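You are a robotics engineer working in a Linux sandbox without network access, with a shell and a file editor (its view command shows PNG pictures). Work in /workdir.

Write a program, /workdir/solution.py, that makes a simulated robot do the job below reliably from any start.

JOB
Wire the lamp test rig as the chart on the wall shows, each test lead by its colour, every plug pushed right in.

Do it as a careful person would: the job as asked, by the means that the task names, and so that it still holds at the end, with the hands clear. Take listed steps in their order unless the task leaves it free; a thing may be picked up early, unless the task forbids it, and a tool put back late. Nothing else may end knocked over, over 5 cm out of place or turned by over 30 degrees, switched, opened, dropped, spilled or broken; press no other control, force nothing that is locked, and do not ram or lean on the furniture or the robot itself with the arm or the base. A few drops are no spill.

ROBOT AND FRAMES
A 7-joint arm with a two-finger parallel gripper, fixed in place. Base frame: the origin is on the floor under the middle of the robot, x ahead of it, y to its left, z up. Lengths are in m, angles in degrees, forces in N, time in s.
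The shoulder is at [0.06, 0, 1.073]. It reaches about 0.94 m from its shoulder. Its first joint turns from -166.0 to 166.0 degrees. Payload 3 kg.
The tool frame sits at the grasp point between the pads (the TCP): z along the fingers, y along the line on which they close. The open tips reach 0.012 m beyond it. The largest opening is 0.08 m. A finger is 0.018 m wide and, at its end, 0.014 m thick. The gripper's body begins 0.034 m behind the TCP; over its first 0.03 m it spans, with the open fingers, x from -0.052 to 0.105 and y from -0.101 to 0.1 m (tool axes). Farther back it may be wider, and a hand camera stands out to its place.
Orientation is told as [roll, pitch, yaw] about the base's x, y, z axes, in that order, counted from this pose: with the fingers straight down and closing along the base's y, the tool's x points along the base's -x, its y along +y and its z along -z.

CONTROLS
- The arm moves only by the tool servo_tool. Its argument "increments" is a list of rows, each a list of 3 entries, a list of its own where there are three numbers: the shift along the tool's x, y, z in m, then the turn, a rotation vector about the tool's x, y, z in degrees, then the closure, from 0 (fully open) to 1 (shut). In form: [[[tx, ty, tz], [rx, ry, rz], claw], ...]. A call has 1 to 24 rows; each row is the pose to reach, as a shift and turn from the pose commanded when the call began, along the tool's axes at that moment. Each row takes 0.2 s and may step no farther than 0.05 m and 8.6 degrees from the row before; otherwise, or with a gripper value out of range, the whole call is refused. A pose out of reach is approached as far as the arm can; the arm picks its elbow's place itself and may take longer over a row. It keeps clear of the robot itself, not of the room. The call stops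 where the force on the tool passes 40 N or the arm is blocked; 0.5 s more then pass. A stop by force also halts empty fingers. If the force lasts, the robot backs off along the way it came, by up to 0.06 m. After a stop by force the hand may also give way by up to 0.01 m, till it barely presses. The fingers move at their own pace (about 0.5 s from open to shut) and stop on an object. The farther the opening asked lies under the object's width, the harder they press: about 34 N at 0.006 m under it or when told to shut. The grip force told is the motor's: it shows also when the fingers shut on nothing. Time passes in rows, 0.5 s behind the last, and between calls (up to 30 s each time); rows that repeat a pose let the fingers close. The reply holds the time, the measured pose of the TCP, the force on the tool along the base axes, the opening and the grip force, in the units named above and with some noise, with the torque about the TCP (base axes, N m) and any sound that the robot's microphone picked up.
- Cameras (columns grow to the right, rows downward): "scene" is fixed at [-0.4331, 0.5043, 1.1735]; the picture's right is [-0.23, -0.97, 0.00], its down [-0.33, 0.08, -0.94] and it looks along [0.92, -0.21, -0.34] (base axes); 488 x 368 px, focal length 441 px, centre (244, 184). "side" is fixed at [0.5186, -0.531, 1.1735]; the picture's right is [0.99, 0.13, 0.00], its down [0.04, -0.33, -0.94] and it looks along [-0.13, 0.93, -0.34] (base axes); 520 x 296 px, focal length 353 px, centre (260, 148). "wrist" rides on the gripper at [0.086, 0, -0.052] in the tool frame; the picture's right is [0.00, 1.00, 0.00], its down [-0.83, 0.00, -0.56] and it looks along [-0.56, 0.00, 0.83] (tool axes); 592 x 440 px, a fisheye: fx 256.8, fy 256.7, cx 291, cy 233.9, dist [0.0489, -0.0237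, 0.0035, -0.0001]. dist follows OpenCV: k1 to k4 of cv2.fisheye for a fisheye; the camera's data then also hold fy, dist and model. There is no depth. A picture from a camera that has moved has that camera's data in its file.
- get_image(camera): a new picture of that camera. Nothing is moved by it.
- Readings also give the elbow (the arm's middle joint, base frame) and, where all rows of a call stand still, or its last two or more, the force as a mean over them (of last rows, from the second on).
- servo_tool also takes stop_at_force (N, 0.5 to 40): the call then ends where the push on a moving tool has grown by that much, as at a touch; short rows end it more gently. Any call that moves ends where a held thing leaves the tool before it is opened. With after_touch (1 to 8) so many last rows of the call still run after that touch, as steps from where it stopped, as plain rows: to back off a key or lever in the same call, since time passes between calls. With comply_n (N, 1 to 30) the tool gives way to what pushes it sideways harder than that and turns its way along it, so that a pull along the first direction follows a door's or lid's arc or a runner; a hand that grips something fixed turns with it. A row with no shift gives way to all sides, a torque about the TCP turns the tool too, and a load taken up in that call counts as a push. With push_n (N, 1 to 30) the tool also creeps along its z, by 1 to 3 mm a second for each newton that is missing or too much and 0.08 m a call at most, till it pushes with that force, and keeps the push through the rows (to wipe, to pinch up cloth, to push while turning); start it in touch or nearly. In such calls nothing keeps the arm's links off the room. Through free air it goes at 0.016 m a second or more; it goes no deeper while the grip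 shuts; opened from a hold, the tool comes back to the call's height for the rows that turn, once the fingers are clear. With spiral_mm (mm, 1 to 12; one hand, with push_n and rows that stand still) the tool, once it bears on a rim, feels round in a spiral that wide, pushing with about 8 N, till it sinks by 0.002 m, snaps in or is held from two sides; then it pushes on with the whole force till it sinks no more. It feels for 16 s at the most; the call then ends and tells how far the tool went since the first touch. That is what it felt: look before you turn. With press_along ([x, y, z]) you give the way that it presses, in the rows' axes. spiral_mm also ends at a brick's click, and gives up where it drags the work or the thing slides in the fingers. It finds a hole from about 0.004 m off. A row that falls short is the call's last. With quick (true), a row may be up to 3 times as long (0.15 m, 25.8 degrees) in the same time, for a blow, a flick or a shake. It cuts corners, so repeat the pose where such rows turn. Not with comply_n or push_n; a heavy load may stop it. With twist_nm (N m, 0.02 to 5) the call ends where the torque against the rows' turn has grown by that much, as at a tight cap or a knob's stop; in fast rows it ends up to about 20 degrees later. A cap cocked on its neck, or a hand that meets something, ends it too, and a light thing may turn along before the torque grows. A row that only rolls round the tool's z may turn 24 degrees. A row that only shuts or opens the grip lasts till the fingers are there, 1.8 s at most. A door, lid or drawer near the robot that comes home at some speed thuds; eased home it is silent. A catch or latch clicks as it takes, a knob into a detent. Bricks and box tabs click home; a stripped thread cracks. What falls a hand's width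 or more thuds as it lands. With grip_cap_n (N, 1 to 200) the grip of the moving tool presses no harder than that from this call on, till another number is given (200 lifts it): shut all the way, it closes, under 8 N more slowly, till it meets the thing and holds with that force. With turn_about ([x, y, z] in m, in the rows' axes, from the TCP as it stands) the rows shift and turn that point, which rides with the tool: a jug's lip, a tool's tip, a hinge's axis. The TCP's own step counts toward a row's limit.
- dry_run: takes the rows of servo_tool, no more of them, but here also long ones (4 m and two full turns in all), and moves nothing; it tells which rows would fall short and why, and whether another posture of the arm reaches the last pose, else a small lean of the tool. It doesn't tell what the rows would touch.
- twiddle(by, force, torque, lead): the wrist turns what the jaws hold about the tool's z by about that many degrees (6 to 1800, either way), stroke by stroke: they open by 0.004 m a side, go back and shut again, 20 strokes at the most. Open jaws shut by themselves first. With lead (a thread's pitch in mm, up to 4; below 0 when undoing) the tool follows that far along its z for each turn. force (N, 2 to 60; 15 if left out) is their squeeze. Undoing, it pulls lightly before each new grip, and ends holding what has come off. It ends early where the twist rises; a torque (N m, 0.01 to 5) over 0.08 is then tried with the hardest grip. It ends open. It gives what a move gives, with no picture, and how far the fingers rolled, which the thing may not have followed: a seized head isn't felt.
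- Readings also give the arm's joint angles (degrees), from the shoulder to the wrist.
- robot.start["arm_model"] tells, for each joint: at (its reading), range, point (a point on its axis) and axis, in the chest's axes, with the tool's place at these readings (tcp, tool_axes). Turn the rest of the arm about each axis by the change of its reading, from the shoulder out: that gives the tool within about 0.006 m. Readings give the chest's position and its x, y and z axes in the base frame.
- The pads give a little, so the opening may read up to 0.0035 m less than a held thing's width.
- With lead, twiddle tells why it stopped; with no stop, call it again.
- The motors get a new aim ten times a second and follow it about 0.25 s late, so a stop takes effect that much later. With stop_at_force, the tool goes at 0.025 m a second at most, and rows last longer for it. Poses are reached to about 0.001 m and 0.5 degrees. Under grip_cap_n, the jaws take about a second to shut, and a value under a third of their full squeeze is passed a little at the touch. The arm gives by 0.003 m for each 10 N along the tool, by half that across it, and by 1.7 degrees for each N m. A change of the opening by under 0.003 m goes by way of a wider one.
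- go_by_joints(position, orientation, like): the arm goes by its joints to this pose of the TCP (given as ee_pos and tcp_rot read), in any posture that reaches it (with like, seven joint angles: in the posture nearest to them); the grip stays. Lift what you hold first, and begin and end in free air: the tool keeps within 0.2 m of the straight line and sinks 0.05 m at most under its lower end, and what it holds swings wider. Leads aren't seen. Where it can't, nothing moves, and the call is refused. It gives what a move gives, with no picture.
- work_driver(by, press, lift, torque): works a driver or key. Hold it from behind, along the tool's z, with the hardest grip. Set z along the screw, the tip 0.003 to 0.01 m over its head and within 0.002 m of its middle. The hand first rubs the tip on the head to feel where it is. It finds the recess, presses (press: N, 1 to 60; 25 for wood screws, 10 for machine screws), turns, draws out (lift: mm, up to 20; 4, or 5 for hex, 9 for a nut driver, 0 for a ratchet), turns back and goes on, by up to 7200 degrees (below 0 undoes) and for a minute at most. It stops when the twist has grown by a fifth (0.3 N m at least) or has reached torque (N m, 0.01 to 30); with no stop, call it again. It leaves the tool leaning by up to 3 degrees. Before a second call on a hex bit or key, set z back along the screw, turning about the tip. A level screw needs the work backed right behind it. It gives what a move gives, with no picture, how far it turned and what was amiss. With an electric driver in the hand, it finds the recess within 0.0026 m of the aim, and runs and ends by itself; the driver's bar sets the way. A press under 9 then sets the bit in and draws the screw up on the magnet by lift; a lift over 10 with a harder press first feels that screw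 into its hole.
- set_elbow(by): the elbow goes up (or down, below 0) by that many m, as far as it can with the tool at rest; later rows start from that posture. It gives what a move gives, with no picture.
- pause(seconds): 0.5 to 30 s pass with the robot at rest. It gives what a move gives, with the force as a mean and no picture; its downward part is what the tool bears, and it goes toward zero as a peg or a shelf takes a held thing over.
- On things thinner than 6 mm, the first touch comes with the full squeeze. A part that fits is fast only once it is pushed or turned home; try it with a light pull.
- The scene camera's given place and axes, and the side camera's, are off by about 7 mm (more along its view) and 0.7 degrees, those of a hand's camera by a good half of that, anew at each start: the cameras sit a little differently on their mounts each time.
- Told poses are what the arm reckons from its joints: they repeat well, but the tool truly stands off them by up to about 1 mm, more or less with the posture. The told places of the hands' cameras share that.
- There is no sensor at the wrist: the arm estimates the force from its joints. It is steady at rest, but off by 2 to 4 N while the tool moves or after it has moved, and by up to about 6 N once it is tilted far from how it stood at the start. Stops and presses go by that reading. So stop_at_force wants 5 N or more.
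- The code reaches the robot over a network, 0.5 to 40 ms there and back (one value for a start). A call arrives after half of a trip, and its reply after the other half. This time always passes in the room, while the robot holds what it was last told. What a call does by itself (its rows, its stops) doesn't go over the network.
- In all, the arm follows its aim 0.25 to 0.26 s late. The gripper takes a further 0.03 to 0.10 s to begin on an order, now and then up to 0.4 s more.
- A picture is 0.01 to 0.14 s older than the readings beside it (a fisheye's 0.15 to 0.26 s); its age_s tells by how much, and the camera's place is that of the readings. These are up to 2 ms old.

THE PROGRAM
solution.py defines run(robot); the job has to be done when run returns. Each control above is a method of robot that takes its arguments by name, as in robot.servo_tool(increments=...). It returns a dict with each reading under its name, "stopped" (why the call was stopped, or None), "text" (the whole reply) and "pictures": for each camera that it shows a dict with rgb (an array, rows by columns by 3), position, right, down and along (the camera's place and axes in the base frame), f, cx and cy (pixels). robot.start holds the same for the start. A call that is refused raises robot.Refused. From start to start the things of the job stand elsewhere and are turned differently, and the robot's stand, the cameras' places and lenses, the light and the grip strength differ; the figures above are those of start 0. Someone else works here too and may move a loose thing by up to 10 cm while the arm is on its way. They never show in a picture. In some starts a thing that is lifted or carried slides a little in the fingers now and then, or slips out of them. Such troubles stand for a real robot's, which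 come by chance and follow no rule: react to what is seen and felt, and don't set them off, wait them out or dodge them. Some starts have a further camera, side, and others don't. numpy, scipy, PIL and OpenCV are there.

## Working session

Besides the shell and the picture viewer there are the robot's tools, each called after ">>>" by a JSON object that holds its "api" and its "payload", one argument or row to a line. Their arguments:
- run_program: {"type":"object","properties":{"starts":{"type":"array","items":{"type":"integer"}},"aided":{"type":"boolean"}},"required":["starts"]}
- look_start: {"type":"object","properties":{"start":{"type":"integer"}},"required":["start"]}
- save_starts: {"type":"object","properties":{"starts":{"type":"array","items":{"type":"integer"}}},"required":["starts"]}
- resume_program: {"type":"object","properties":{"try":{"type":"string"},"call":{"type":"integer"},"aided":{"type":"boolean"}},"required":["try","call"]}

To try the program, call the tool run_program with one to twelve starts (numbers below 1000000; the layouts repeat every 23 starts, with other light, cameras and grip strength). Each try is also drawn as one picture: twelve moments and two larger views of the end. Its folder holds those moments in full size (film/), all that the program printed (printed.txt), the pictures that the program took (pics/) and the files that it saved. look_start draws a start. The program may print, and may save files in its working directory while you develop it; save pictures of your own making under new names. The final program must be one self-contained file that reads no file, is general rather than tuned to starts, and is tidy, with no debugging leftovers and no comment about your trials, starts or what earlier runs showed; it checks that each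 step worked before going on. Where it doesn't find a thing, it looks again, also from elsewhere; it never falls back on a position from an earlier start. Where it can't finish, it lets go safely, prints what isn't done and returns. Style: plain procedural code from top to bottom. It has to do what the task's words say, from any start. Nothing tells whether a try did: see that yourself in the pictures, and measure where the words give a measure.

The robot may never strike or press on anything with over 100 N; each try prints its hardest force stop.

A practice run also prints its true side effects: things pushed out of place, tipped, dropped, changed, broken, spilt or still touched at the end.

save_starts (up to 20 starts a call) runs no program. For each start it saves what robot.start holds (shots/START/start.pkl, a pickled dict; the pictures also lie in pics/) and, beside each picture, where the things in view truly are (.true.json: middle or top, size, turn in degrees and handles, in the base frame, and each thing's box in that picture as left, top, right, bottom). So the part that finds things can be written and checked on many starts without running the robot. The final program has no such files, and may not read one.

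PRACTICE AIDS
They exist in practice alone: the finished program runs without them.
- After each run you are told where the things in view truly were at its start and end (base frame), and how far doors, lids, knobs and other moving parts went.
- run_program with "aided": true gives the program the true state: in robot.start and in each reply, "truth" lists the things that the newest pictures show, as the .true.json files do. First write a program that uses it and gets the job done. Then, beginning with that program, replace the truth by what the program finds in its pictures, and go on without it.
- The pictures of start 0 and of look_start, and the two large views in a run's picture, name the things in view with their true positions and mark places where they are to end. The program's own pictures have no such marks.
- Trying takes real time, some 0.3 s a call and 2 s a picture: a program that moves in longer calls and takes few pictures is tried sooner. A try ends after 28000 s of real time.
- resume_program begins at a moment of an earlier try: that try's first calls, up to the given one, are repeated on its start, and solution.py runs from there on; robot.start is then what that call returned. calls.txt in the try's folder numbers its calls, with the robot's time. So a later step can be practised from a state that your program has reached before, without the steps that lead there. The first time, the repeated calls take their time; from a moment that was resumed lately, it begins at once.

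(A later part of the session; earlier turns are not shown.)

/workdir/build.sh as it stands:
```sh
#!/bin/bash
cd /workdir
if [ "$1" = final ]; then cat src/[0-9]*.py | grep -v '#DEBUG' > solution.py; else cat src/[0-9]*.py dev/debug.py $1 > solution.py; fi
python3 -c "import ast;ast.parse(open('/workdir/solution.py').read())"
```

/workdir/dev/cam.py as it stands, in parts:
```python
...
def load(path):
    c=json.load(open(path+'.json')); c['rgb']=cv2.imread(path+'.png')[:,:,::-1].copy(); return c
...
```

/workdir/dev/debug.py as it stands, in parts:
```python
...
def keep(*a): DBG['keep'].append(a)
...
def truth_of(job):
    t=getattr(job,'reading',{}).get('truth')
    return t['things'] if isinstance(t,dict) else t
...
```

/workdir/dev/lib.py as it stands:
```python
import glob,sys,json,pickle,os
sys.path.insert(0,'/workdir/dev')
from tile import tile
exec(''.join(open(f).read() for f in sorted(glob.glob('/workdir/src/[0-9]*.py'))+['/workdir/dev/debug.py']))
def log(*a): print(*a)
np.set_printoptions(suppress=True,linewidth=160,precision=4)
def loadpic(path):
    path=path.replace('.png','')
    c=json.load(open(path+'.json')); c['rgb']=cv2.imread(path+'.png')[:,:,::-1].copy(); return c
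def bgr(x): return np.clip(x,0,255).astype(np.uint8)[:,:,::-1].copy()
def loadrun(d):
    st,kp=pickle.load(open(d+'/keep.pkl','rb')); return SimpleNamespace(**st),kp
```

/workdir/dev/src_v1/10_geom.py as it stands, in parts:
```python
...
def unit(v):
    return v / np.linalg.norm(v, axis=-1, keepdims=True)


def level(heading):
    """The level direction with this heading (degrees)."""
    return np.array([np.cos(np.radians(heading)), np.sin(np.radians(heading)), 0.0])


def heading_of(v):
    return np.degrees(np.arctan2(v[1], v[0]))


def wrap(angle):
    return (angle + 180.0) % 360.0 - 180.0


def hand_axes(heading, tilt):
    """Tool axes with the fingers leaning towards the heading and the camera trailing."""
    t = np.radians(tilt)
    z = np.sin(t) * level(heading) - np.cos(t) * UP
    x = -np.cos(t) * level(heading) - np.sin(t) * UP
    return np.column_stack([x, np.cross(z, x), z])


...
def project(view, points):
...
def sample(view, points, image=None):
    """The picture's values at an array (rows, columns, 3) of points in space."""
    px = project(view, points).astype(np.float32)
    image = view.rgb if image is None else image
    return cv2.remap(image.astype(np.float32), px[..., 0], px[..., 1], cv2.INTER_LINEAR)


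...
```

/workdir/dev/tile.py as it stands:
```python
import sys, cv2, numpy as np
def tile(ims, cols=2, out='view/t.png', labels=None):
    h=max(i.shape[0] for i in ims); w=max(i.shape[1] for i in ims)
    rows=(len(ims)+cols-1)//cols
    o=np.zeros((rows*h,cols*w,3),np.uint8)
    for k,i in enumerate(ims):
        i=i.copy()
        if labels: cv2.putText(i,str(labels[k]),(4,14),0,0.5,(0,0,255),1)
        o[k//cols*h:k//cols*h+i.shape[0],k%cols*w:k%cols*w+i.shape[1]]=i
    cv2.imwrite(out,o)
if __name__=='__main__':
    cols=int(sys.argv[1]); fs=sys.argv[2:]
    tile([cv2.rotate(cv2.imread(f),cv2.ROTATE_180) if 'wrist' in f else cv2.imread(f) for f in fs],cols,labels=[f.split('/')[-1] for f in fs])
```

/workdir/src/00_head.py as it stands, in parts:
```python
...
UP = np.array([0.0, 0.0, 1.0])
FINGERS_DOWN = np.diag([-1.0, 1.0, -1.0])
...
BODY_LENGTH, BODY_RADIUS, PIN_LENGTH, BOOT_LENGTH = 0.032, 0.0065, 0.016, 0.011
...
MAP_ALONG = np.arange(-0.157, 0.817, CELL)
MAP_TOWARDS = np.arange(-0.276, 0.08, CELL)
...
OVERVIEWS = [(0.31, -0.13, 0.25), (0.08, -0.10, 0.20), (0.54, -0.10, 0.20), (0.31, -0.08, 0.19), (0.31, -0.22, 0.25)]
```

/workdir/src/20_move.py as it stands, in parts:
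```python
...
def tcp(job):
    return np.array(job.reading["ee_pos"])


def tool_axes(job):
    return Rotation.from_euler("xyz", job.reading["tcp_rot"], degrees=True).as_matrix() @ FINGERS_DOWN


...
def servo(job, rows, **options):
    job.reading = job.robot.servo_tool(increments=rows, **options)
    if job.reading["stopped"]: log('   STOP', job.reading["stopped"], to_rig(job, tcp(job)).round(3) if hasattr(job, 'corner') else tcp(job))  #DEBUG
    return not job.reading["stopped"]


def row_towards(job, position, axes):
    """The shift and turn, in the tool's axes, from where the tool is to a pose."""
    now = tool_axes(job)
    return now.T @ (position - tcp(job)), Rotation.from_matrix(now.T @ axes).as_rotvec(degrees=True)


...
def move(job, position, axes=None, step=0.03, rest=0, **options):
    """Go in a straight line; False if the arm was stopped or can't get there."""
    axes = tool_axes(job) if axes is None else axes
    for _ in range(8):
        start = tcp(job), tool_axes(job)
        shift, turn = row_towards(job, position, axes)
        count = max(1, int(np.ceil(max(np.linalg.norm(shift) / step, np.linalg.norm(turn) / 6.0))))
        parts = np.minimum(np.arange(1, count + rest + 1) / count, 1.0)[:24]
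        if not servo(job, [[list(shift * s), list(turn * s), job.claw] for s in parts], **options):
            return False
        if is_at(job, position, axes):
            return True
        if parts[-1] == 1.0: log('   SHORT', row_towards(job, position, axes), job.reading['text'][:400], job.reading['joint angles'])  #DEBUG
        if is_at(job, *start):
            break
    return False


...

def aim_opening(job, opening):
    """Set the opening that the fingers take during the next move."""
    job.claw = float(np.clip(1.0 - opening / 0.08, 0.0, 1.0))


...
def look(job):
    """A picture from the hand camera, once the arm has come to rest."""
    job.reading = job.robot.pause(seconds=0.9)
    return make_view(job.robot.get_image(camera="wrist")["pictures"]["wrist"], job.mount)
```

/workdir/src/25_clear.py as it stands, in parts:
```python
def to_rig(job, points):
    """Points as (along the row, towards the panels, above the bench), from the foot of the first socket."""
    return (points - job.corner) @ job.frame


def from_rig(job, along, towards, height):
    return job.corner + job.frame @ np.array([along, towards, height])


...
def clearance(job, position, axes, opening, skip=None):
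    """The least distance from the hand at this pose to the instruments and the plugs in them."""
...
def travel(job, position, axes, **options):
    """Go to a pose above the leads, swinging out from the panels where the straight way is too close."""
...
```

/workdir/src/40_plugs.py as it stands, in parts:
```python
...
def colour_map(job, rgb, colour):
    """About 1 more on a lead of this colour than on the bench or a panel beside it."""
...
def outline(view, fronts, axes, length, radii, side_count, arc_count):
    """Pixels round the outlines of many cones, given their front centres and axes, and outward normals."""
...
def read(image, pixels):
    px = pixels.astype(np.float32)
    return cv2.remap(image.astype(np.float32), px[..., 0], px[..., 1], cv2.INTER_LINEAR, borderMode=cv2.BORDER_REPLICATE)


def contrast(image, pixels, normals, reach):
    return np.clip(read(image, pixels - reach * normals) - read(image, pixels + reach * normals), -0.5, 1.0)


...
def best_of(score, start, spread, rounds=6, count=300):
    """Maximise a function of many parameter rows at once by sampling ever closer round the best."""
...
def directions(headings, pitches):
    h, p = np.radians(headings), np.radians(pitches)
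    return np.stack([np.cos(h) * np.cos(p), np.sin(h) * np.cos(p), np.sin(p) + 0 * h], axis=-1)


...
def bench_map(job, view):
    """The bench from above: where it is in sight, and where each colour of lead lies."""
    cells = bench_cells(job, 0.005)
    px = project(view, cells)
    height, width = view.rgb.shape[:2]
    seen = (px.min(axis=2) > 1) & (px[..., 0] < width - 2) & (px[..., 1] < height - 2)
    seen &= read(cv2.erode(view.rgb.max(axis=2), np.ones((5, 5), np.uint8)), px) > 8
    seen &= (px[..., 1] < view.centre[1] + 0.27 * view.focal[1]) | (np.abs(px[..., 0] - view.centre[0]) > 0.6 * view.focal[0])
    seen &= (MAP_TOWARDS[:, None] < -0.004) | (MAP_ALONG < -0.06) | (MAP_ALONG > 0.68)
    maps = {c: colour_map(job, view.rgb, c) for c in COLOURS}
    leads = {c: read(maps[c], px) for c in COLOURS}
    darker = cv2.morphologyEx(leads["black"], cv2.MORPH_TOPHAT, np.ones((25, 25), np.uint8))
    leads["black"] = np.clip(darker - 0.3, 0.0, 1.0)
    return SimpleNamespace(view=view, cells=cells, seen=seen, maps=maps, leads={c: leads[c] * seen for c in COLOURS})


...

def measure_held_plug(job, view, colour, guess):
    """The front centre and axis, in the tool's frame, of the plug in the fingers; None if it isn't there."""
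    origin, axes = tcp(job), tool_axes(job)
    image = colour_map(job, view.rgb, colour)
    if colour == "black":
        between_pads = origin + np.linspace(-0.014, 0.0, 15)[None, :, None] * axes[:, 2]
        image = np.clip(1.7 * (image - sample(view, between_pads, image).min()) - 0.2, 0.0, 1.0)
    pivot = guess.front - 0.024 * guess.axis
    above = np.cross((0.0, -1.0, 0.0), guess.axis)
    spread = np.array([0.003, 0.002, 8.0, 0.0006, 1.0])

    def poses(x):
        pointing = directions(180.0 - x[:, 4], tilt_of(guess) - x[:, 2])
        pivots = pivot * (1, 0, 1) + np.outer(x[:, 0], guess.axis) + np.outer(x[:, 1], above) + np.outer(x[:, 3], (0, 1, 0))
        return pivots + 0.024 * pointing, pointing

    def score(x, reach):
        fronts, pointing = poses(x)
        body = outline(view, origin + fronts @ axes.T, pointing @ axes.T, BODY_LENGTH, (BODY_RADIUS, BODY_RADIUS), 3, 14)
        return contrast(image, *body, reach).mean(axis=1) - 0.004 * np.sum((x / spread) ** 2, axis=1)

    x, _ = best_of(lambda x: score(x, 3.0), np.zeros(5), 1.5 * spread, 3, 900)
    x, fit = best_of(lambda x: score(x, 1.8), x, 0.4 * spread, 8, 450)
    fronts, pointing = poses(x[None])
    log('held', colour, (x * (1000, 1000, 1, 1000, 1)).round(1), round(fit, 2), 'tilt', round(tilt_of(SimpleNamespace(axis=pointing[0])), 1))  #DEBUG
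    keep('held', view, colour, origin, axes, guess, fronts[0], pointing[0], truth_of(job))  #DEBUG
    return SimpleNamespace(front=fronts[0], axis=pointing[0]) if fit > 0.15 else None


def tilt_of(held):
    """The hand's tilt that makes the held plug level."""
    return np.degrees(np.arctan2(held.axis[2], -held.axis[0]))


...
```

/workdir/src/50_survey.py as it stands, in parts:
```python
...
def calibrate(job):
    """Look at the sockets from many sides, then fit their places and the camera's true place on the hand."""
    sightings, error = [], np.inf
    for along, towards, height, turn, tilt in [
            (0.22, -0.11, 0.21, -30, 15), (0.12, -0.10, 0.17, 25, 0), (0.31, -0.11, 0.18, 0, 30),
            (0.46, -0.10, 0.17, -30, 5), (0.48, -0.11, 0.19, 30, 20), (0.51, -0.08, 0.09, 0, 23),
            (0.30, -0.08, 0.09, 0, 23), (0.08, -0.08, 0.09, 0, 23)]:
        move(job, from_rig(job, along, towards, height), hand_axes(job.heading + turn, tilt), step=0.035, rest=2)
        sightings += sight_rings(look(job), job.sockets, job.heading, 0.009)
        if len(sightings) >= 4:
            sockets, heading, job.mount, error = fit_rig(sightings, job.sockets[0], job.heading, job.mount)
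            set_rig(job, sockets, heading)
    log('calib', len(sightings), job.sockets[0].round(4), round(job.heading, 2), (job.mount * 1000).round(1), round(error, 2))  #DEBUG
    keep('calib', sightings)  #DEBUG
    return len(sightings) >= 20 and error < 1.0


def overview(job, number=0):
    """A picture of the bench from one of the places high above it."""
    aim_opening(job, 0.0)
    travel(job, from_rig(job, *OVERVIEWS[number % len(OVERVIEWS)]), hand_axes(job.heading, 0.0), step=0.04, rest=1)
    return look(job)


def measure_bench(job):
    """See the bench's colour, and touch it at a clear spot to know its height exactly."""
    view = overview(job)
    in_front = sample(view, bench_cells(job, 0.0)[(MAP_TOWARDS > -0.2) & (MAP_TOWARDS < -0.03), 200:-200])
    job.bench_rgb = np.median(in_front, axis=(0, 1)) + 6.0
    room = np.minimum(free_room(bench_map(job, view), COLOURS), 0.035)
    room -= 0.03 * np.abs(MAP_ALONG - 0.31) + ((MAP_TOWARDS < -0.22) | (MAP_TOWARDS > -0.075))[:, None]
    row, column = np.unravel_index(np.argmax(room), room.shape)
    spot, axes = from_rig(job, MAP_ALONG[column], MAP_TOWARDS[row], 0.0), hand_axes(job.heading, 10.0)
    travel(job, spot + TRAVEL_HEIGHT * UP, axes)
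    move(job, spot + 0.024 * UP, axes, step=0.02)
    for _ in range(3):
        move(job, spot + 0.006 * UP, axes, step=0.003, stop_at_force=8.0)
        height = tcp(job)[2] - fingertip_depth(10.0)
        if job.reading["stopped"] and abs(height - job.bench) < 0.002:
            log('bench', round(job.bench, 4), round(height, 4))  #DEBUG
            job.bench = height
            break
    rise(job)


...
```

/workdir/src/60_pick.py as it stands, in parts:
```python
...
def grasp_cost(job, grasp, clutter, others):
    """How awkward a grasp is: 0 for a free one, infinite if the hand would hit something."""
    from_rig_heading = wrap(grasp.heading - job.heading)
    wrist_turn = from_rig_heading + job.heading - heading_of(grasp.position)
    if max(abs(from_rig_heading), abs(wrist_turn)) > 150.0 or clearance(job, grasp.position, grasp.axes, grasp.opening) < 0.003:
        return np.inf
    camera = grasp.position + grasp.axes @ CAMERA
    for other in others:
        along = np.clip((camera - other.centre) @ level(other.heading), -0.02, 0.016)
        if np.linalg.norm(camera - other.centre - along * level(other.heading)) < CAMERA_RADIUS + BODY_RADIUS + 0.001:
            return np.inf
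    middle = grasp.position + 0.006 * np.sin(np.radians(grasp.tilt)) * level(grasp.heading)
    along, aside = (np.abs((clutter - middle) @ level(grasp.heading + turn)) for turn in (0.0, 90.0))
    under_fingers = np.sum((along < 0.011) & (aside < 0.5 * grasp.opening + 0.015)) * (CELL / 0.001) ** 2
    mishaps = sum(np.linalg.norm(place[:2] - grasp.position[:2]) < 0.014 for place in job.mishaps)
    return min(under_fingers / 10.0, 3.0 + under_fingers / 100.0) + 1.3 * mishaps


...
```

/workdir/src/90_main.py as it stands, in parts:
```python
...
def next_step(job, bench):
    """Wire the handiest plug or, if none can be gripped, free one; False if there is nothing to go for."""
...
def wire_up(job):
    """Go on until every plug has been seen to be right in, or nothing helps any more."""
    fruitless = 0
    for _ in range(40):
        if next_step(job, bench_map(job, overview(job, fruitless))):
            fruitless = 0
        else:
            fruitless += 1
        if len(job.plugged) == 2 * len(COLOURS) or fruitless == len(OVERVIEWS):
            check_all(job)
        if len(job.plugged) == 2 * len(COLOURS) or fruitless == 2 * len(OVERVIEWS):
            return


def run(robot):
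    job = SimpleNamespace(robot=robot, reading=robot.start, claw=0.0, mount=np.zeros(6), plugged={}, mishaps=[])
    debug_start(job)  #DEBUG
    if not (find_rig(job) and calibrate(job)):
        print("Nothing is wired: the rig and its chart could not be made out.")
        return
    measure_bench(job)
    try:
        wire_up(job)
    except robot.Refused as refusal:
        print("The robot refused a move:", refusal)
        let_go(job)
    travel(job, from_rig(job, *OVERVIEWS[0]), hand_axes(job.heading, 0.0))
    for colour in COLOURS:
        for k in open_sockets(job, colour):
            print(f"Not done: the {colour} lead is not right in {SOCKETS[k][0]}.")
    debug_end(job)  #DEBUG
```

```bash
cd /workdir && grep -E '^(calib|bench|loose|==|near|   err|grasp|down|shut|held|outcome|gap|   STOP|   push)' runs/011_start0/log.txt | cut -c1-250 | head -64; cat > /tmp/a.py <<'E'
exec(open('dev/lib.py').read())
st=pickle.load(open('shots/0/start.pkl','rb')); 
for j in st['arm_model']['joints'] if 'joints' in st['arm_model'] else [st['arm_model']]: print(j)
job,kp=loadrun('runs/011_start0')
H=[k for k in kp if k[0]=='held']
ims=[]
for h in H[:6]:
    _,view,colour,origin,axes,guess,front,pointing,truth=h
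    t=min([x for x in truth if x['name']==colour+' test plug'],key=lambda x:np.linalg.norm(np.array(x['centre'])-origin))
    print(colour,t['centre'],t.get('size'),t['yaw'],'fit',origin+axes@(front-0.008*pointing),'guess',origin+axes@(guess.front-0.008*guess.axis))
    im=bgr(view.rgb*1.5)
    c=project(view,origin+axes@(guess.front-0.016*guess.axis))
    x0,y0=int(c[0])-50,int(c[1])-50; S=4
    b=cv2.resize(im[y0:y0+100,x0:x0+100],None,fx=S,fy=S,interpolation=cv2.INTER_CUBIC)
    for f,p,col in ((guess.front,guess.axis,(0,255,0)),(front,pointing,(255,0,255))):
        px,_=outline(view,(origin+axes@f)[None],(axes@p)[None],BODY_LENGTH,(BODY_RADIUS,)*2,6,14)
        for q in px[0]: cv2.circle(b,(int((q[0]-x0+.5)*S),int((q[1]-y0+.5)*S)),1,col,-1)
    ims.append(cv2.rotate(b,cv2.ROTATE_180))
tile(ims,3)
E
python3 /tmp/a.py
```

```text
grasp_force: 26.5
grasp_force: 26.6
grasp_force: 26.8
grasp_force: 27.0
grasp_force: 26.2
grasp_force: 26.7
grasp_force: 27.0
grasp_force: 26.8
grasp_force: 26.5
grasp_force: 26.3
grasp_force: 26.9
grasp_force: 26.5
grasp_force: 26.1
grasp_force: 26.6
grasp_force: 26.3
grasp_force: 26.4
grasp_force: 26.5
grasp_force: 26.4
calib 60 [0.3015 0.5972 0.7877] 45.01 [ 2.9  3.5 -2.8 -5.8  4.1 -4.1] 0.13
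grasp_force: 26.8
grasp_force: 26.3
grasp_force: 26.4
grasp_force: 26.7
grasp_force: 27.1
grasp_force: 26.8
   STOP stopped in row 6: the force on the tool changed by as much as was asked; the commanded pose now lies on the row's line, as far along as the tool got [ 0.311 -0.197  0.014]
bench 0.7397 0.7404
grasp_force: 26.9
grasp_force: 26.1
loose red(-0.090,0.077,54,0.74) red(0.030,-0.105,-29,0.59) black(0.082,-0.070,1,0.93) black(0.250,-0.071,0,0.87) yellow(0.259,-0.187,23,0.72) yellow(0.350,-0.150,22,0.83) blue(0.496,-0.169,-25,0.80) blue(0.587,-0.207,-27,0.77)
== next black SUPPLY - 0.1 57.8
near black(0.079,-0.071,-0,0.58)
   err along -2.1 side -0.6 z 0.9 yaw -0
grasp 23.0 0 0.026 0.02 0.0
down [ 0.7 -0.4 -0.2] [1.0, 0.0, 1.5]
shut 0.0118 33.9 -0.0003
held black [ 2.4  3.3 -9.6  0.2 -0.1] 0.64 tilt 32.2
   push [20.5  0.   0.   0.  28.5] [-0.7 -0.1] [0. 0.]
   push [16.   2.5  5.   4.5 28.5] [-0.5 -0.2] [-0.9  0. ]
   push [15.5  8.7  7.8  4.9 28.5] [-0.9 -1. ] [-0.6  0.2]
   push [15.4 16.8 10.6  5.1 28.5] [-1.1 -1.3] [-1.2  0.4]
held black [ 2.7  0.5  0.4  0.1 -0.8] 0.66 tilt 31.8
   push [21.1  0.   0.   0.  31. ] [ 0.1 -0.5] [0. 0.]
   push [15.6 -0.1  5.   5.4 31. ] [ 0.1 -0.3] [0.3 0.1]
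   push [13.5  0.8  7.8  7.6 31. ] [-0.2 -0.2] [-0.6 -0.6]
   push [ 9.5  5.6 12.8 11.6 31. ] [-0.7 -2.4] [-1.9 -3.9]
   push [ 7.9  8.7 15.6 13.2 31. ] [-0.6 -2.2] [-2.5 -3.9]
   push [ 6.   8.8 18.4 15.1 31. ] [-0.9 -2. ] [-1.5 -3.4]
   push [ 4.4 13.6 21.2 16.7 31. ] [-0.8 -2. ] [-1.6  0.3]
   push [ 4.2 19.5 24.  17.  31. ] [-0.8 -1.9] [-1.4  0.8]
outcome in
gap 1 black [ 7.4  0.1 -0.7 -1. ] 0.73
   push [ 7.3  0.   0.   0.  12. ] [-0.1  0.7] [0. 0.]
   push [ 5.6  9.3  5.   1.8 12. ] [-0.   0.6] [0.6 1.8]
   push [ 1.6 10.4  7.8  5.7 12. ] [-0.5  0.7] [-0.2  2.3]
   push [ 0.6 15.8 10.6  6.8 12. ] [-0.4  0.8] [0.1 3.2]
   push [ 0.4 20.8 13.4  6.9 12. ] [-0.5  0.8] [-0.3  2.2]
gap 1 black [-0.3  0.5 -0.   0.4] 0.82
loose red(-0.054,-0.052,-34,0.56) red(0.031,-0.105,-32,0.60) black(0.253,-0.070,2,0.88) yellow(0.244,-0.190,28,0.79) yellow(0.351,-0.150,22,0.77) blue(0.497,-0.169,-23,0.78) blue(0.588,-0.207,-25,0.76)
== next black LAMP - 0.0 132.7
near black(0.252,-0.072,2,0.39)
   err along -3.1 side 0.2 z 0.9 yaw 0
grasp 23.0 12 0.026 0.024 0.16
down [ 0.4 -0.  -0.1] [0.7, 0.9, 1.0]
{'at': [-2.83, -28.5, -1.35, 137.66, -0.68, 70.86, -3.78], 'range': [[-164.0, 164.0], [-99.0, 99.0], [-164.0, 164.0], [6.0, 174.0], [-164.0, 164.0], [-33.0, 179.0], [-209.0, 119.0]], 'point': [[0.06, 0.0, 0.0], [0.06, 0.0, 0.0], [-0.0906, 0.0074, 0.2777], [-0.0183, 0.0019, 0.3171], [0.3706, -0.0248, 0.2689], [0.3706, -0.0248, 0.2689], [0.4583, -0.0306, 0.1618]], 'axis': [[0.0, 0.0, 1.0], [0.0493, 0.9988, 0.0], [-0.4765, 0.0235, 0.8789], [0.07, 0.9975, 0.0112], [0.9425, -0.0624, -0.3284], [0.0661, 0.9978, 0.0], [-0.0006, 0.0001, -1.0]], 'slides': [False, False, False, False, False, False, False], 'tcp': [0.4583, -0.0306, 0.0618], 'tool_axes': [[-1.0, 0.0001, 0.0006], [0.0001, 1.0, 0.0001],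 [-0.0006, 0.0001, -1.0]]}
black [0.289, 0.536, 0.81] [0.013, 0.013, 0.048] -45.0 fit [0.2882 0.5359 0.8105] guess [0.2867 0.5343 0.8099]
black [0.288, 0.535, 0.809] [0.013, 0.013, 0.048] -45.0 fit [0.2895 0.5371 0.8102] guess [0.2875 0.5353 0.8097]
black [0.538, 0.291, 0.81] [0.013, 0.013, 0.048] -42.0 fit [0.5351 0.287  0.8026] guess [0.5351 0.2879 0.8099]
black [0.537, 0.289, 0.809] [0.013, 0.013, 0.048] -46.0 fit [0.533  0.2857 0.8036] guess [0.5343 0.2871 0.8098]
black [0.538, 0.29, 0.809] [0.013, 0.013, 0.048] -45.0 fit [0.5348 0.2883 0.8096] guess [0.5349 0.288  0.8095]
black [0.538, 0.29, 0.809] [0.013, 0.013, 0.048] -41.0 fit [0.5326 0.2848 0.8033] guess [0.5352 0.2877 0.8092]
```

View /workdir/view/t.png

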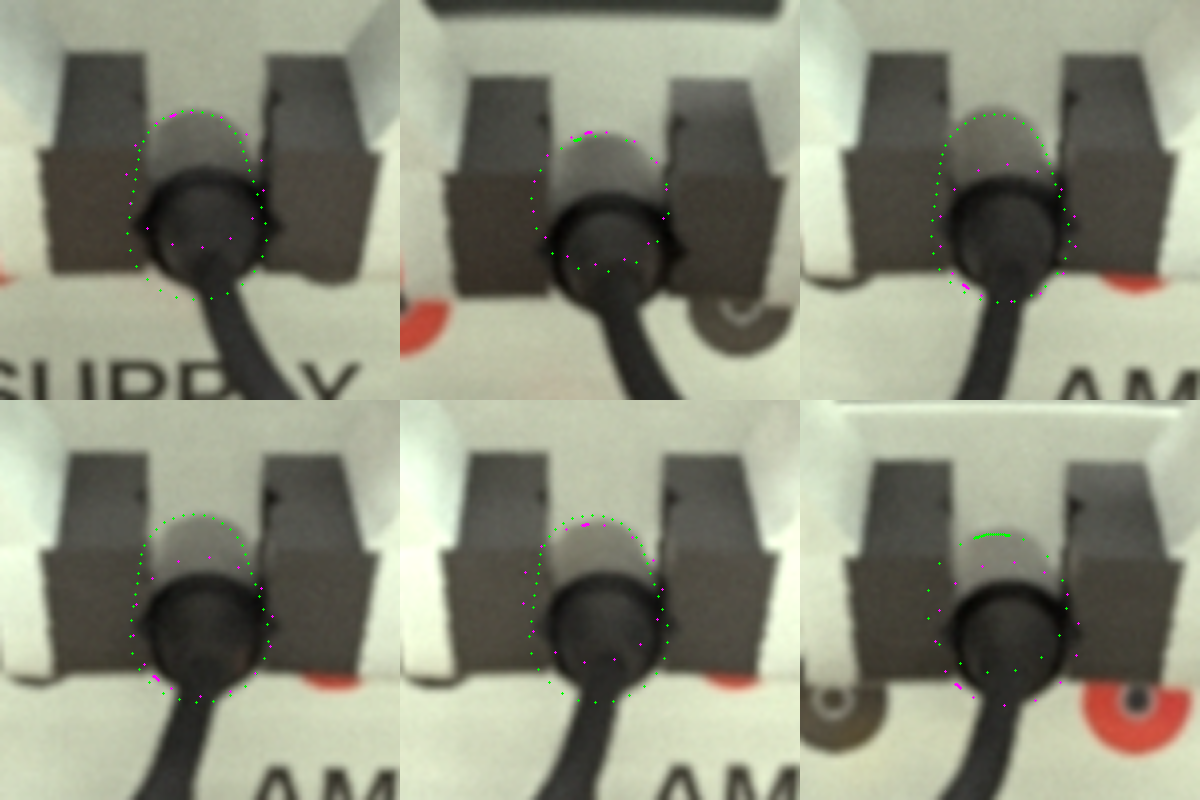

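```bash
cd /workdir && python3 - <<'E'
s=open('src/40_plugs.py').read()
a=s.index('def measure_held_plug'); b=s.index('def tilt_of')
s=s[:a]+'''def rim_contrast(view, image, centres, axes, angles, reach):
    """The mean step in an image across plug rims, at these angles (degrees) from their tops."""
    sideways = unit(np.cross(axes, UP))[:, None]
    spokes = np.cos(np.radians(angles))[:, None] * np.cross(sideways, axes[:, None]) + np.sin(np.radians(angles))[:, None] * sideways
    px = project(view, centres[:, None] + BODY_RADIUS * spokes)
    return contrast(image, px, unit(px - project(view, centres)[:, None]), reach).mean(axis=1)


def measure_held_plug(job, view, colour, guess):
    """The front centre and axis, in the tool's frame, of the plug in the fingers; None if it isn't there."""
    origin, axes = tcp(job), tool_axes(job)
    image, shade = colour_map(job, view.rgb, colour), colour_map(job, view.rgb, "black")
    if colour == "black":
        between_pads = origin + np.linspace(-0.012, 0.002, 15)[None, :, None] * axes[:, 2]
        image = np.clip(2.5 * (shade - sample(view, between_pads, shade).min()) - 0.1, 0.0, 1.0)
    top, bottom = np.linspace(-55.0, 55.0, 12), np.linspace(110.0, 250.0, 16)
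    pivot = (guess.front - 0.024 * guess.axis) * (1, 0, 1)
    above = np.cross((0.0, -1.0, 0.0), guess.axis)
    spread = np.array([0.002, 0.002, 6.0, 0.0008, 1.5])

    def poses(x):
        pointing = directions(180.0 - x[:, 4], tilt_of(guess) - x[:, 2])
        pivots = pivot + np.outer(x[:, 0], guess.axis) + np.outer(x[:, 1], above) + np.outer(x[:, 3], (0, 1, 0))
        return pivots + 0.024 * pointing, pointing

    def score(x, reach):
        fronts, pointing = (p @ axes.T for p in poses(x))
        rears = origin + fronts - BODY_LENGTH * pointing
        return (0.45 * rim_contrast(view, image, origin + fronts, pointing, top, reach)
                + 0.35 * rim_contrast(view, image, rears, pointing, bottom, reach)
                + 0.2 * rim_contrast(view, shade, rears, pointing, top, reach) - 0.006 * np.sum((x / spread) ** 2, axis=1))

    x, _ = best_of(lambda x: score(x, 3.0), np.zeros(5), 1.3 * spread, 3, 900)
    x, fit = best_of(lambda x: score(x, 1.8), x, 0.4 * spread, 8, 450)
    fronts, pointing = poses(x[None])
    log('held', colour, (x * (1000, 1000, 1, 1000, 1)).round(1), round(fit, 2), 'tilt', round(tilt_of(SimpleNamespace(axis=pointing[0])), 1))  #DEBUG
    keep('held', view, colour, origin, axes, guess, fronts[0], pointing[0], truth_of(job))  #DEBUG
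    return SimpleNamespace(front=fronts[0], axis=pointing[0]) if fit > 0.2 else None


'''+s[b:]
open('src/40_plugs.py','w').write(s)
E
cat > dev/heldtest.py <<'E'
exec(open('dev/lib.py').read())
def heldtest(d,sel=None,cols=4,out='view/t.png',draw=True):
    job,kp=loadrun(d)
    H=[k for k in kp if k[0]=='held']
    ims=[]
    for i,h in enumerate(H):
        if sel is not None and i not in sel: continue
        _,view,colour,origin,axes,guess,front,pointing,truth=h
        job.reading={'ee_pos':origin,'tcp_rot':Rotation.from_matrix(axes@FINGERS_DOWN).as_euler('xyz',degrees=True)}
        print(i,end=' '); r=measure_held_plug(job,view,colour,guess)
        if truth and r:
            t=min([x for x in truth if x['name']==colour+' test plug'],key=lambda x:np.linalg.norm(np.array(x['centre'])-origin))
            print('      err',((origin+axes@(r.front-0.008*r.axis)-t['centre'])@job.frame*1000).round(1),'guess',((origin+axes@(guess.front-0.008*guess.axis)-t['centre'])@job.frame*1000).round(1),t['yaw'])
        c=project(view,origin+axes@(guess.front-0.016*guess.axis))
        x0,y0=int(c[0])-37,int(c[1])-37; S=4
        b=cv2.resize(bgr(view.rgb*1.4)[y0:y0+75,x0:x0+75],None,fx=S,fy=S,interpolation=cv2.INTER_CUBIC)
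        if r:
            A=axes@r.axis; sw=unit(np.cross(A,UP))
            for back,angs in ((0,np.linspace(-55,55,8)),(BODY_LENGTH,np.linspace(0,340,18))):
                P=origin+axes@r.front-back*A+BODY_RADIUS*(np.cos(np.radians(angs))[:,None]*np.cross(sw,A)+np.sin(np.radians(angs))[:,None]*sw)
                for q in project(view,P): cv2.circle(b,(int((q[0]-x0+.5)*S),int((q[1]-y0+.5)*S)),1,(0,255,0),-1)
        ims.append(cv2.rotate(b,cv2.ROTATE_180))
    tile(ims,cols,out)
if __name__=='__main__': heldtest(sys.argv[1],eval(sys.argv[2]) if len(sys.argv)>2 else None)
E
grep ^held runs/011_start0/log.txt | awk '{printf "%d:%s ", NR-1, $2}'; python3 dev/heldtest.py runs/011_start0 '[0,2,3,4,6,7,8,9,12,20,30,40]'
```

```text
0:black 1:black 2:black 3:black 4:black 5:black 6:black 7:red 8:red 9:red 10:red 11:red 12:red 13:red 14:red 15:red 16:red 17:red 18:red 19:red 20:red 21:red 22:red 23:blue 24:red 25:red 26:red 27:red 28:red 29:red 30:red 31:red 32:red 33:red 34:red 35:red 36:red 37:red 38:red 39:red 40:red 0 held black [ 0.3  0.2  0.7 -0.9  0.2] 0.71 tilt 21.9
      err [ 0.5 -2.6  0.3] guess [-0.4 -2.8 -0.1] -45.0
2 held black [ 1.8 -0.5  3.6 -0.7  1.2] 0.69 tilt 19.5
      err [ 0.5 -2.5  0.4] guess [ 0.1 -4.2 -0.1] -42.0
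3 held black [ 1.2 -0.2  0.7 -0.9 -1.1] 0.74 tilt 22.3
      err [ 0.6 -2.   0.8] guess [-0.5 -3.3  0.8] -46.0
4 held black [ 1.1 -0.2 -0.7 -0.7 -0.8] 0.73 tilt 23.7
      err [ 0.1 -2.5  0. ] guess [-0.8 -3.6  0.5] -45.0
6 held black [ 1.5 -0.7  0.4 -0.5 -0.5] 0.76 tilt 22.7
      err [ 0.9 -1.5  0.7] guess [ 0.3 -3.   1.3] -46.0
7 held red [  1.1  -2.1 -15.1  -0.4   0.5] 0.44 tilt 37.9
      err [ 0.4 -0.  -5.3] guess [ 0.1 -0.6  1. ] -45.0
8 held red [  3.7  -1.8 -13.5  -0.9  -1.2] 0.47 tilt 36.7
      err [ 1.2  0.6 -5.7] guess [ 0.1 -2.6 -0.1] -45.0
9 held red [  0.2  -0.8 -16.4  -0.5   1. ] 0.45 tilt 39.1
      err [ 0.6 -2.2 -5.4] guess [ 0.3 -1.8 -0.1] -45.0
12 held red [  2.9  -1.7 -13.8  -1.   -1.2] 0.48 tilt 36.5
      err [ 1.7  0.7 -5.9] guess [ 0.4 -1.7 -0.5] -45.0
20 held red [  3.6  -2.2 -12.9  -1.2  -1.7] 0.5 tilt 36.0
      err [ 1.7  2.7 -5.3] guess [ 0.2 -0.6  0.5] -45.0
30 held red [  1.8  -1.8 -14.1  -1.   -0.9] 0.47 tilt 37.0
      err [ 1.2  0.7 -5.5] guess [ 0.1 -0.6  0.1] -45.0
40 held red [  2.7  -1.8 -14.3  -1.   -1.3] 0.49 tilt 37.2
      err [ 1.5  0.4 -5.4] guess [ 0.2 -1.8  0.3] -45.0
```

View /workdir/view/t.png

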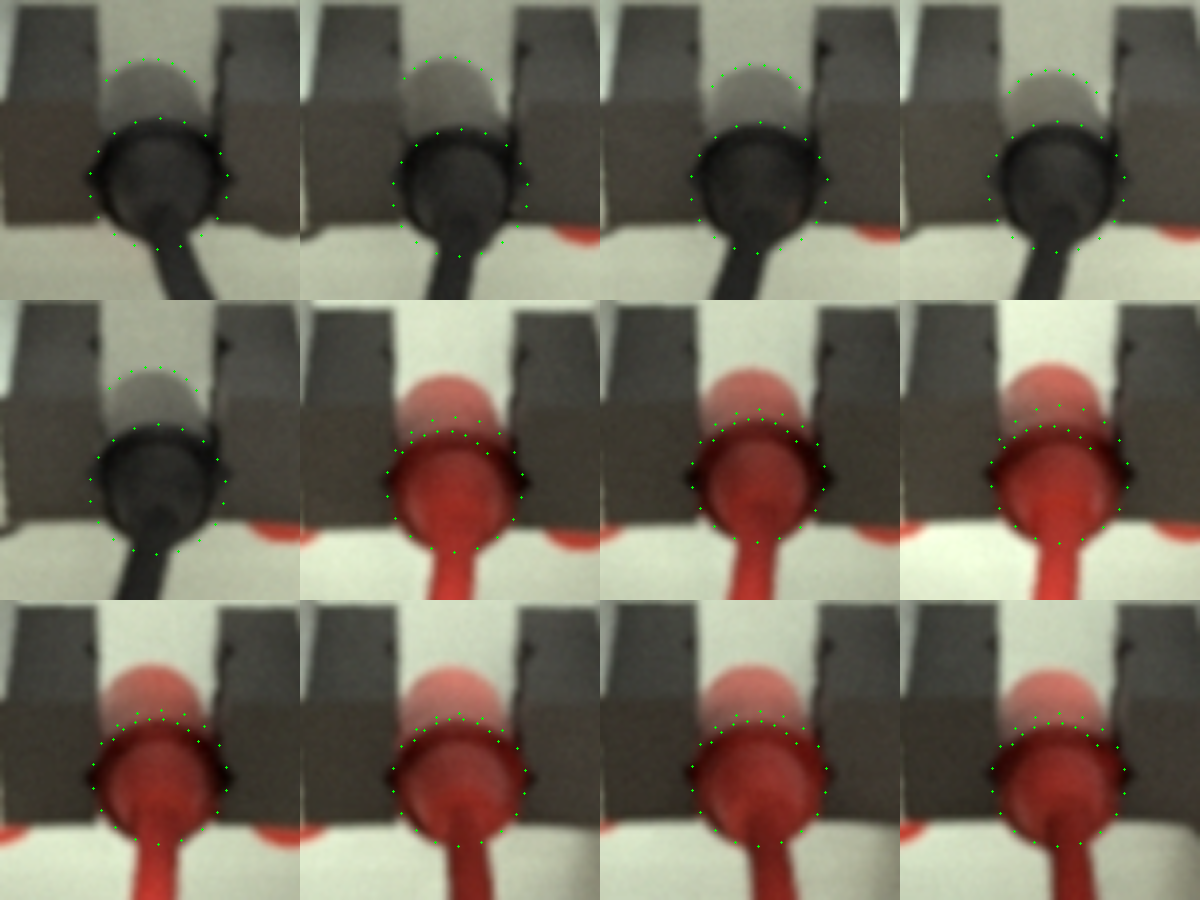

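```bash
cd /workdir && cat > dev/ed.py <<'E'
def sub(path, old, new):
    s=open(path).read(); assert s.count(old)==1,(path,s.count(old),old); open(path,'w').write(s.replace(old,new))
def between(path, a, b, new):
    s=open(path).read(); i=s.index(a); j=s.index(b,i) if b else len(s); open(path,'w').write(s[:i]+new+s[j:])
E
python3 - <<'E'
exec(open('dev/ed.py').read())
between('src/40_plugs.py','    image, shade = colour_map','    top, bottom =','''    light = np.log(cv2.GaussianBlur(view.rgb.astype(np.float32), (0, 0), 0.6) + 6.0)
    between_pads = sample(view, origin + np.linspace(-0.012, 0.002, 15)[None, :, None] * axes[:, 2], light)[0]
    against_panel = np.clip(4.0 * (between_pads.max(axis=0) - light).max(axis=2) - 0.2, 0.0, 1.0)
    coloured = against_panel if colour == "black" else colour_map(job, view.rgb, colour)
    shade = -light.mean(axis=2)
''')
sub('src/40_plugs.py','0.45 * rim_contrast(view, image,','0.45 * rim_contrast(view, against_panel,')
sub('src/40_plugs.py','0.35 * rim_contrast(view, image,','0.3 * rim_contrast(view, coloured,')
sub('src/40_plugs.py','0.2 * rim_contrast(view, shade','0.25 * rim_contrast(view, shade')
sub('src/40_plugs.py','''    seen &= (MAP_TOWARDS[:, None] < -0.004) | (MAP_ALONG < -0.06) | (MAP_ALONG > 0.68)
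''','''    along, towards, _ = to_rig(job, view.origin)
    passing = along + (MAP_ALONG - along) * towards / np.minimum(towards - MAP_TOWARDS[:, None], -0.001)
    seen &= (MAP_TOWARDS[:, None] < -0.004) | (np.maximum(passing, MAP_ALONG) < -0.07) | (np.minimum(passing, MAP_ALONG) > 0.68)
''')
sub('src/20_move.py','def aim_opening','''def straighten_wrist(job):
    """Turn a wrist that has flipped over back, as it has little room to move that way. Needs free air."""
    joints = job.reading["joint angles"]
    if abs(joints[4]) > 90.0:
        like = [joints[0] + joints[2], joints[1], 0.0, joints[3], 0.0, -joints[5], wrap(joints[6] + joints[4])]
        try:
            job.reading = job.robot.go_by_joints(position=job.reading["ee_pos"], orientation=job.reading["tcp_rot"], like=like)
        except job.robot.Refused as refusal:
            print("The wrist stays as it is:", refusal)
        log('   FLIP', joints, job.reading['joint angles'])  #DEBUG


def aim_opening''')
sub('src/20_move.py',"log('   SHORT', row_towards(job, position, axes), job.reading['text'][:400], job.reading['joint angles'])","log('   SHORT', [round(np.linalg.norm(e), 3) for e in row_towards(job, position, axes)], job.reading['ee_pos'], job.reading['tcp_rot'], job.reading['joint angles'], [l[:120] for l in job.reading['text'].split('\\n') if 'reach' in l])")
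sub('src/20_move.py','''    job.reading = job.robot.pause(seconds=0.9)
''','''    job.reading = job.robot.pause(seconds=0.9)
    log('   joints', np.round(job.reading['joint angles']).astype(int))  #DEBUG
''')
sub('src/20_move.py','''log('   STOP', job.reading["stopped"],''','''log('   STOP', job.reading["stopped"][:70],''')
sub('src/50_survey.py','''    sightings, error = [], np.inf
''','''    sightings, error = [], np.inf
    go_high(job)
''')
between('src/50_survey.py','def overview','def measure_bench','''def go_high(job, number=0):
    """Go to one of the places high above the bench, with the fingers shut and pointing down."""
    aim_opening(job, 0.0)
    for _ in range(2):
        arrived = travel(job, from_rig(job, *OVERVIEWS[number % len(OVERVIEWS)]), hand_axes(job.heading, 0.0), step=0.04)
        if to_rig(job, tcp(job))[2] > 0.17:
            straighten_wrist(job)
        if arrived:
            break


''')
sub('src/50_survey.py','    view = overview(job)\n','    go_high(job)\n    view = look(job)\n')
sub('src/90_main.py','''        if next_step(job, bench_map(job, overview(job, fruitless))):
            fruitless = 0
        else:
            fruitless += 1
''','''        go_high(job, fruitless)
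        fruitless = 0 if next_step(job, bench_map(job, look(job))) else fruitless + 1
        if _ >= 17: return  #DEBUG
''')
sub('src/90_main.py','    travel(job, from_rig(job, *OVERVIEWS[0]), hand_axes(job.heading, 0.0))\n','    go_high(job)\n')
between('src/60_pick.py','    from_rig_heading = wrap','    camera = grasp','''    turn = wrap(grasp.heading - job.heading)
    if abs(turn) > 160.0 or not -105.0 < turn + job.heading - heading_of(grasp.position) < 170.0:
        return np.inf
    if clearance(job, grasp.position, grasp.axes, grasp.opening) < 0.003:
        return np.inf
''')
sub('src/60_pick.py','level(grasp.heading + turn)) for turn in (0.0, 90.0))','level(grasp.heading + way)) for way in (0.0, 90.0))')
E
python3 dev/heldtest.py runs/011_start0 '[0,2,3,4,6,7,8,9,12,20,23,40]'
```

```text
0 held black [ 0.9  0.   0.9 -0.9  0.4] 0.7 tilt 21.7
      err [ 0.4 -1.9  0.2] guess [-0.4 -2.8 -0.1] -45.0
2 held black [ 1.7 -0.4  3.4 -0.6  0.9] 0.68 tilt 19.7
      err [ 0.4 -2.5  0.4] guess [ 0.1 -4.2 -0.1] -42.0
3 held black [ 1.8 -0.5  1.  -0.8 -1.3] 0.74 tilt 22.0
      err [ 0.6 -1.5  0.6] guess [-0.5 -3.3  0.8] -46.0
4 held black [ 1.7 -0.5 -0.5 -0.8 -0.5] 0.73 tilt 23.5
      err [ 0.2 -1.9 -0.2] guess [-0.8 -3.6  0.5] -45.0
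6 held black [ 1.6 -0.8  0.1 -0.5 -0.5] 0.76 tilt 23.0
      err [ 1.  -1.4  0.5] guess [ 0.3 -3.   1.3] -46.0
7 held red [ 3.  -1.1  0.2 -0.6 -0.7] 0.73 tilt 22.6
      err [ 0.9  2.5 -0.1] guess [ 0.1 -0.6  1. ] -45.0
8 held red [ 5.  -0.7  0.6 -0.9 -0.7] 0.73 tilt 22.6
      err [ 1.1  2.4 -0.7] guess [ 0.1 -2.6 -0.1] -45.0
9 held red [ 4.  -0.3  1.2 -0.8 -0.5] 0.72 tilt 21.5
      err [ 1.2  2.2 -0.1] guess [ 0.3 -1.8 -0.1] -45.0
12 held red [ 4.3 -0.5  1.3 -1.  -0.4] 0.74 tilt 21.4
      err [ 1.5  2.6 -0.5] guess [ 0.4 -1.7 -0.5] -45.0
20 held red [ 3.9 -0.7  0.9 -1.1 -0.5] 0.71 tilt 22.2
      err [ 1.4  3.4 -0. ] guess [ 0.2 -0.6  0.5] -45.0
23 held blue [ 6.  -1.4  0.5 -0.7  0.5] 0.64 tilt 22.6
      err [ 0.1  3.5 -1.3] guess [-0.5 -2.5 -0.1] -45.0
40 held red [ 4.  -0.7  0.4 -1.1 -0.5] 0.7 tilt 22.5
      err [ 1.4  2.2 -0.3] guess [ 0.2 -1.8  0.3] -45.0
```

View /workdir/view/t.png

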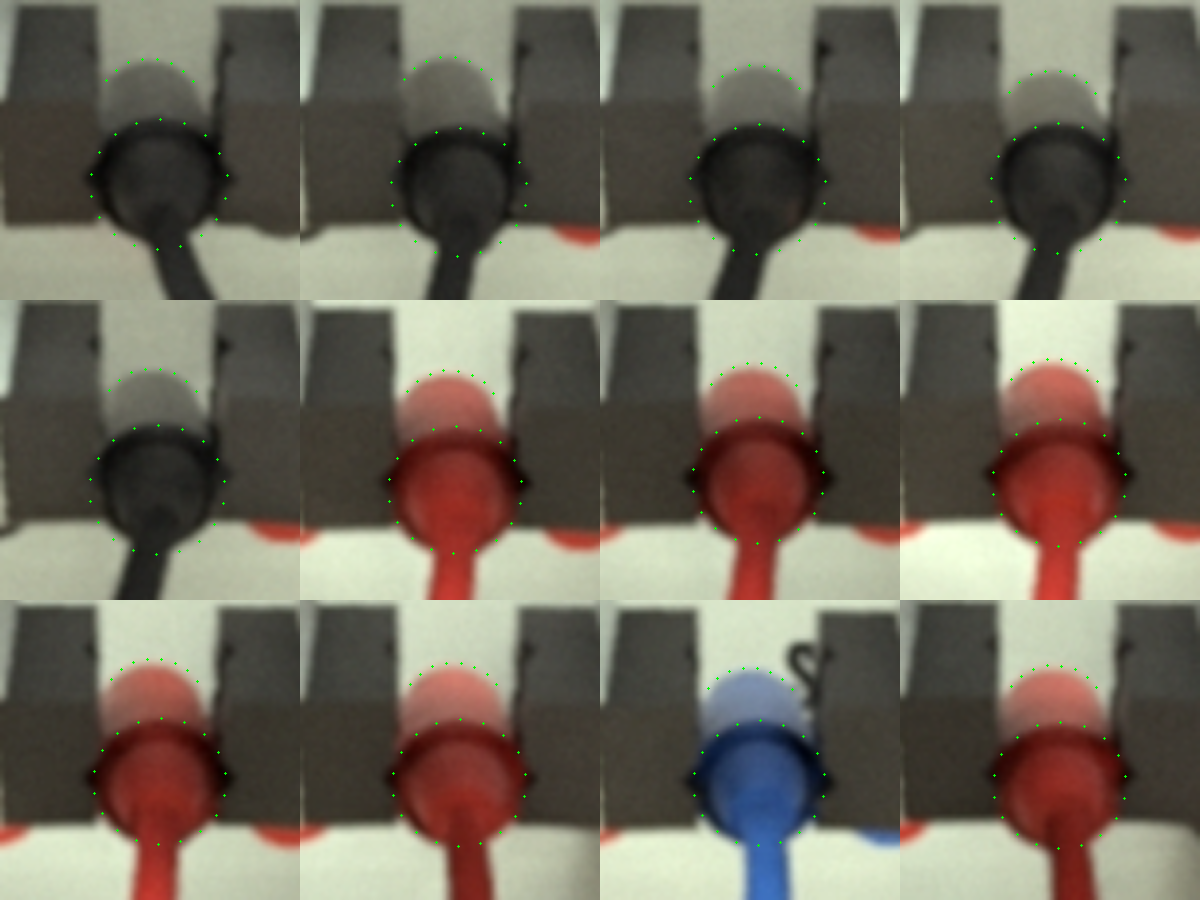

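```bash
cd /workdir && python3 - <<'E'
exec(open('dev/ed.py').read())
between('src/40_plugs.py','    light = np.log(cv2.GaussianBlur','    top, bottom =','''    light = cv2.GaussianBlur(view.rgb.astype(np.float32), (0, 0), 0.6) + 6.0
    panel = sample(view, origin + np.linspace(-0.012, 0.002, 15)[None, :, None] * axes[:, 2], light)[0].max(axis=0)
    darker = 1.0 - (light / panel).min(axis=2)
    coloured = darker if colour == "black" else colour_map(job, view.rgb, colour)
    shade = -np.log(light.mean(axis=2))
''')
sub('src/40_plugs.py','spread = np.array([0.002, 0.002, 6.0, 0.0008, 1.5])','spread = np.array([0.001, 0.002, 6.0, 0.001, 1.5])')
sub('src/40_plugs.py','    def score(x, reach):\n        fronts, pointing = (p','    def score(x, against_panel, reach):\n        fronts, pointing = (p')
sub('src/40_plugs.py','score(x, 3.0), np.zeros(5), 1.3 * spread, 3, 900)','score(x, np.clip(5.0 * darker - 0.2, 0.0, 1.0), 3.0), np.zeros(5), 1.3 * spread, 5, 900)')
sub('src/40_plugs.py','score(x, 1.8), x, 0.4 * spread, 8, 450)','score(x, 1.6 * np.minimum(darker, 0.62), 1.8), x, 0.2 * spread, 7, 450)')
E
python3 dev/heldtest.py runs/011_start0 '[0,2,3,4,6,7,8,9,12,20,23,40]'; ./build.sh
```

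```text
0 held black [ 0.8  0.  -0.2 -1.   0.1] 0.44 tilt 22.8
      err [ 0.6 -2.1 -0.1] guess [-0.4 -2.8 -0.1] -45.0
2 held black [ 0.7 -0.3  2.6 -0.5  0.4] 0.43 tilt 20.5
      err [ 0.5 -3.5  0.4] guess [ 0.1 -4.2 -0.1] -42.0
3 held black [ 0.9 -0.2  0.2 -0.9 -1. ] 0.44 tilt 22.8
      err [ 0.6 -2.4  0.7] guess [-0.5 -3.3  0.8] -46.0
4 held black [ 0.9 -0.4 -1.1 -0.8 -0.4] 0.43 tilt 24.1
      err [ 0.1 -2.7 -0.2] guess [-0.8 -3.6  0.5] -45.0
6 held black [ 0.9 -0.7 -0.6 -0.5 -0.5] 0.45 tilt 23.7
      err [ 0.9 -2.2  0.4] guess [ 0.3 -3.   1.3] -46.0
7 held red [ 1.  -0.6 -1.6 -0.5 -0.2] 0.54 tilt 24.4
      err [ 0.7  0.5 -0.1] guess [ 0.1 -0.6  1. ] -45.0
8 held red [ 1.8  0.2 -2.1 -0.8 -0.2] 0.5 tilt 25.3
      err [ 0.9 -0.9 -0.6] guess [ 0.1 -2.6 -0.1] -45.0
9 held red [ 1.3  0.4 -1.  -0.7 -0.1] 0.54 tilt 23.7
      err [ 1.  -0.5  0. ] guess [ 0.3 -1.8 -0.1] -45.0
12 held red [ 1.5  0.1 -1.2 -0.9  0.2] 0.54 tilt 23.9
      err [ 1.3 -0.3 -0.6] guess [ 0.4 -1.7 -0.5] -45.0
20 held red [ 1.5 -0.2 -1.1 -1.1  0.1] 0.48 tilt 24.2
      err [1.2 0.9 0. ] guess [ 0.2 -0.6  0.5] -45.0
23 held blue [ 1.5 -0.6 -0.8 -0.4 -0.3] 0.42 tilt 23.9
      err [ 0.  -1.  -0.9] guess [-0.5 -2.5 -0.1] -45.0
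40 held red [ 1.2 -0.  -1.7 -1.   0.1] 0.48 tilt 24.6
      err [ 1.2 -0.6 -0.2] guess [ 0.2 -1.8  0.3] -45.0
```

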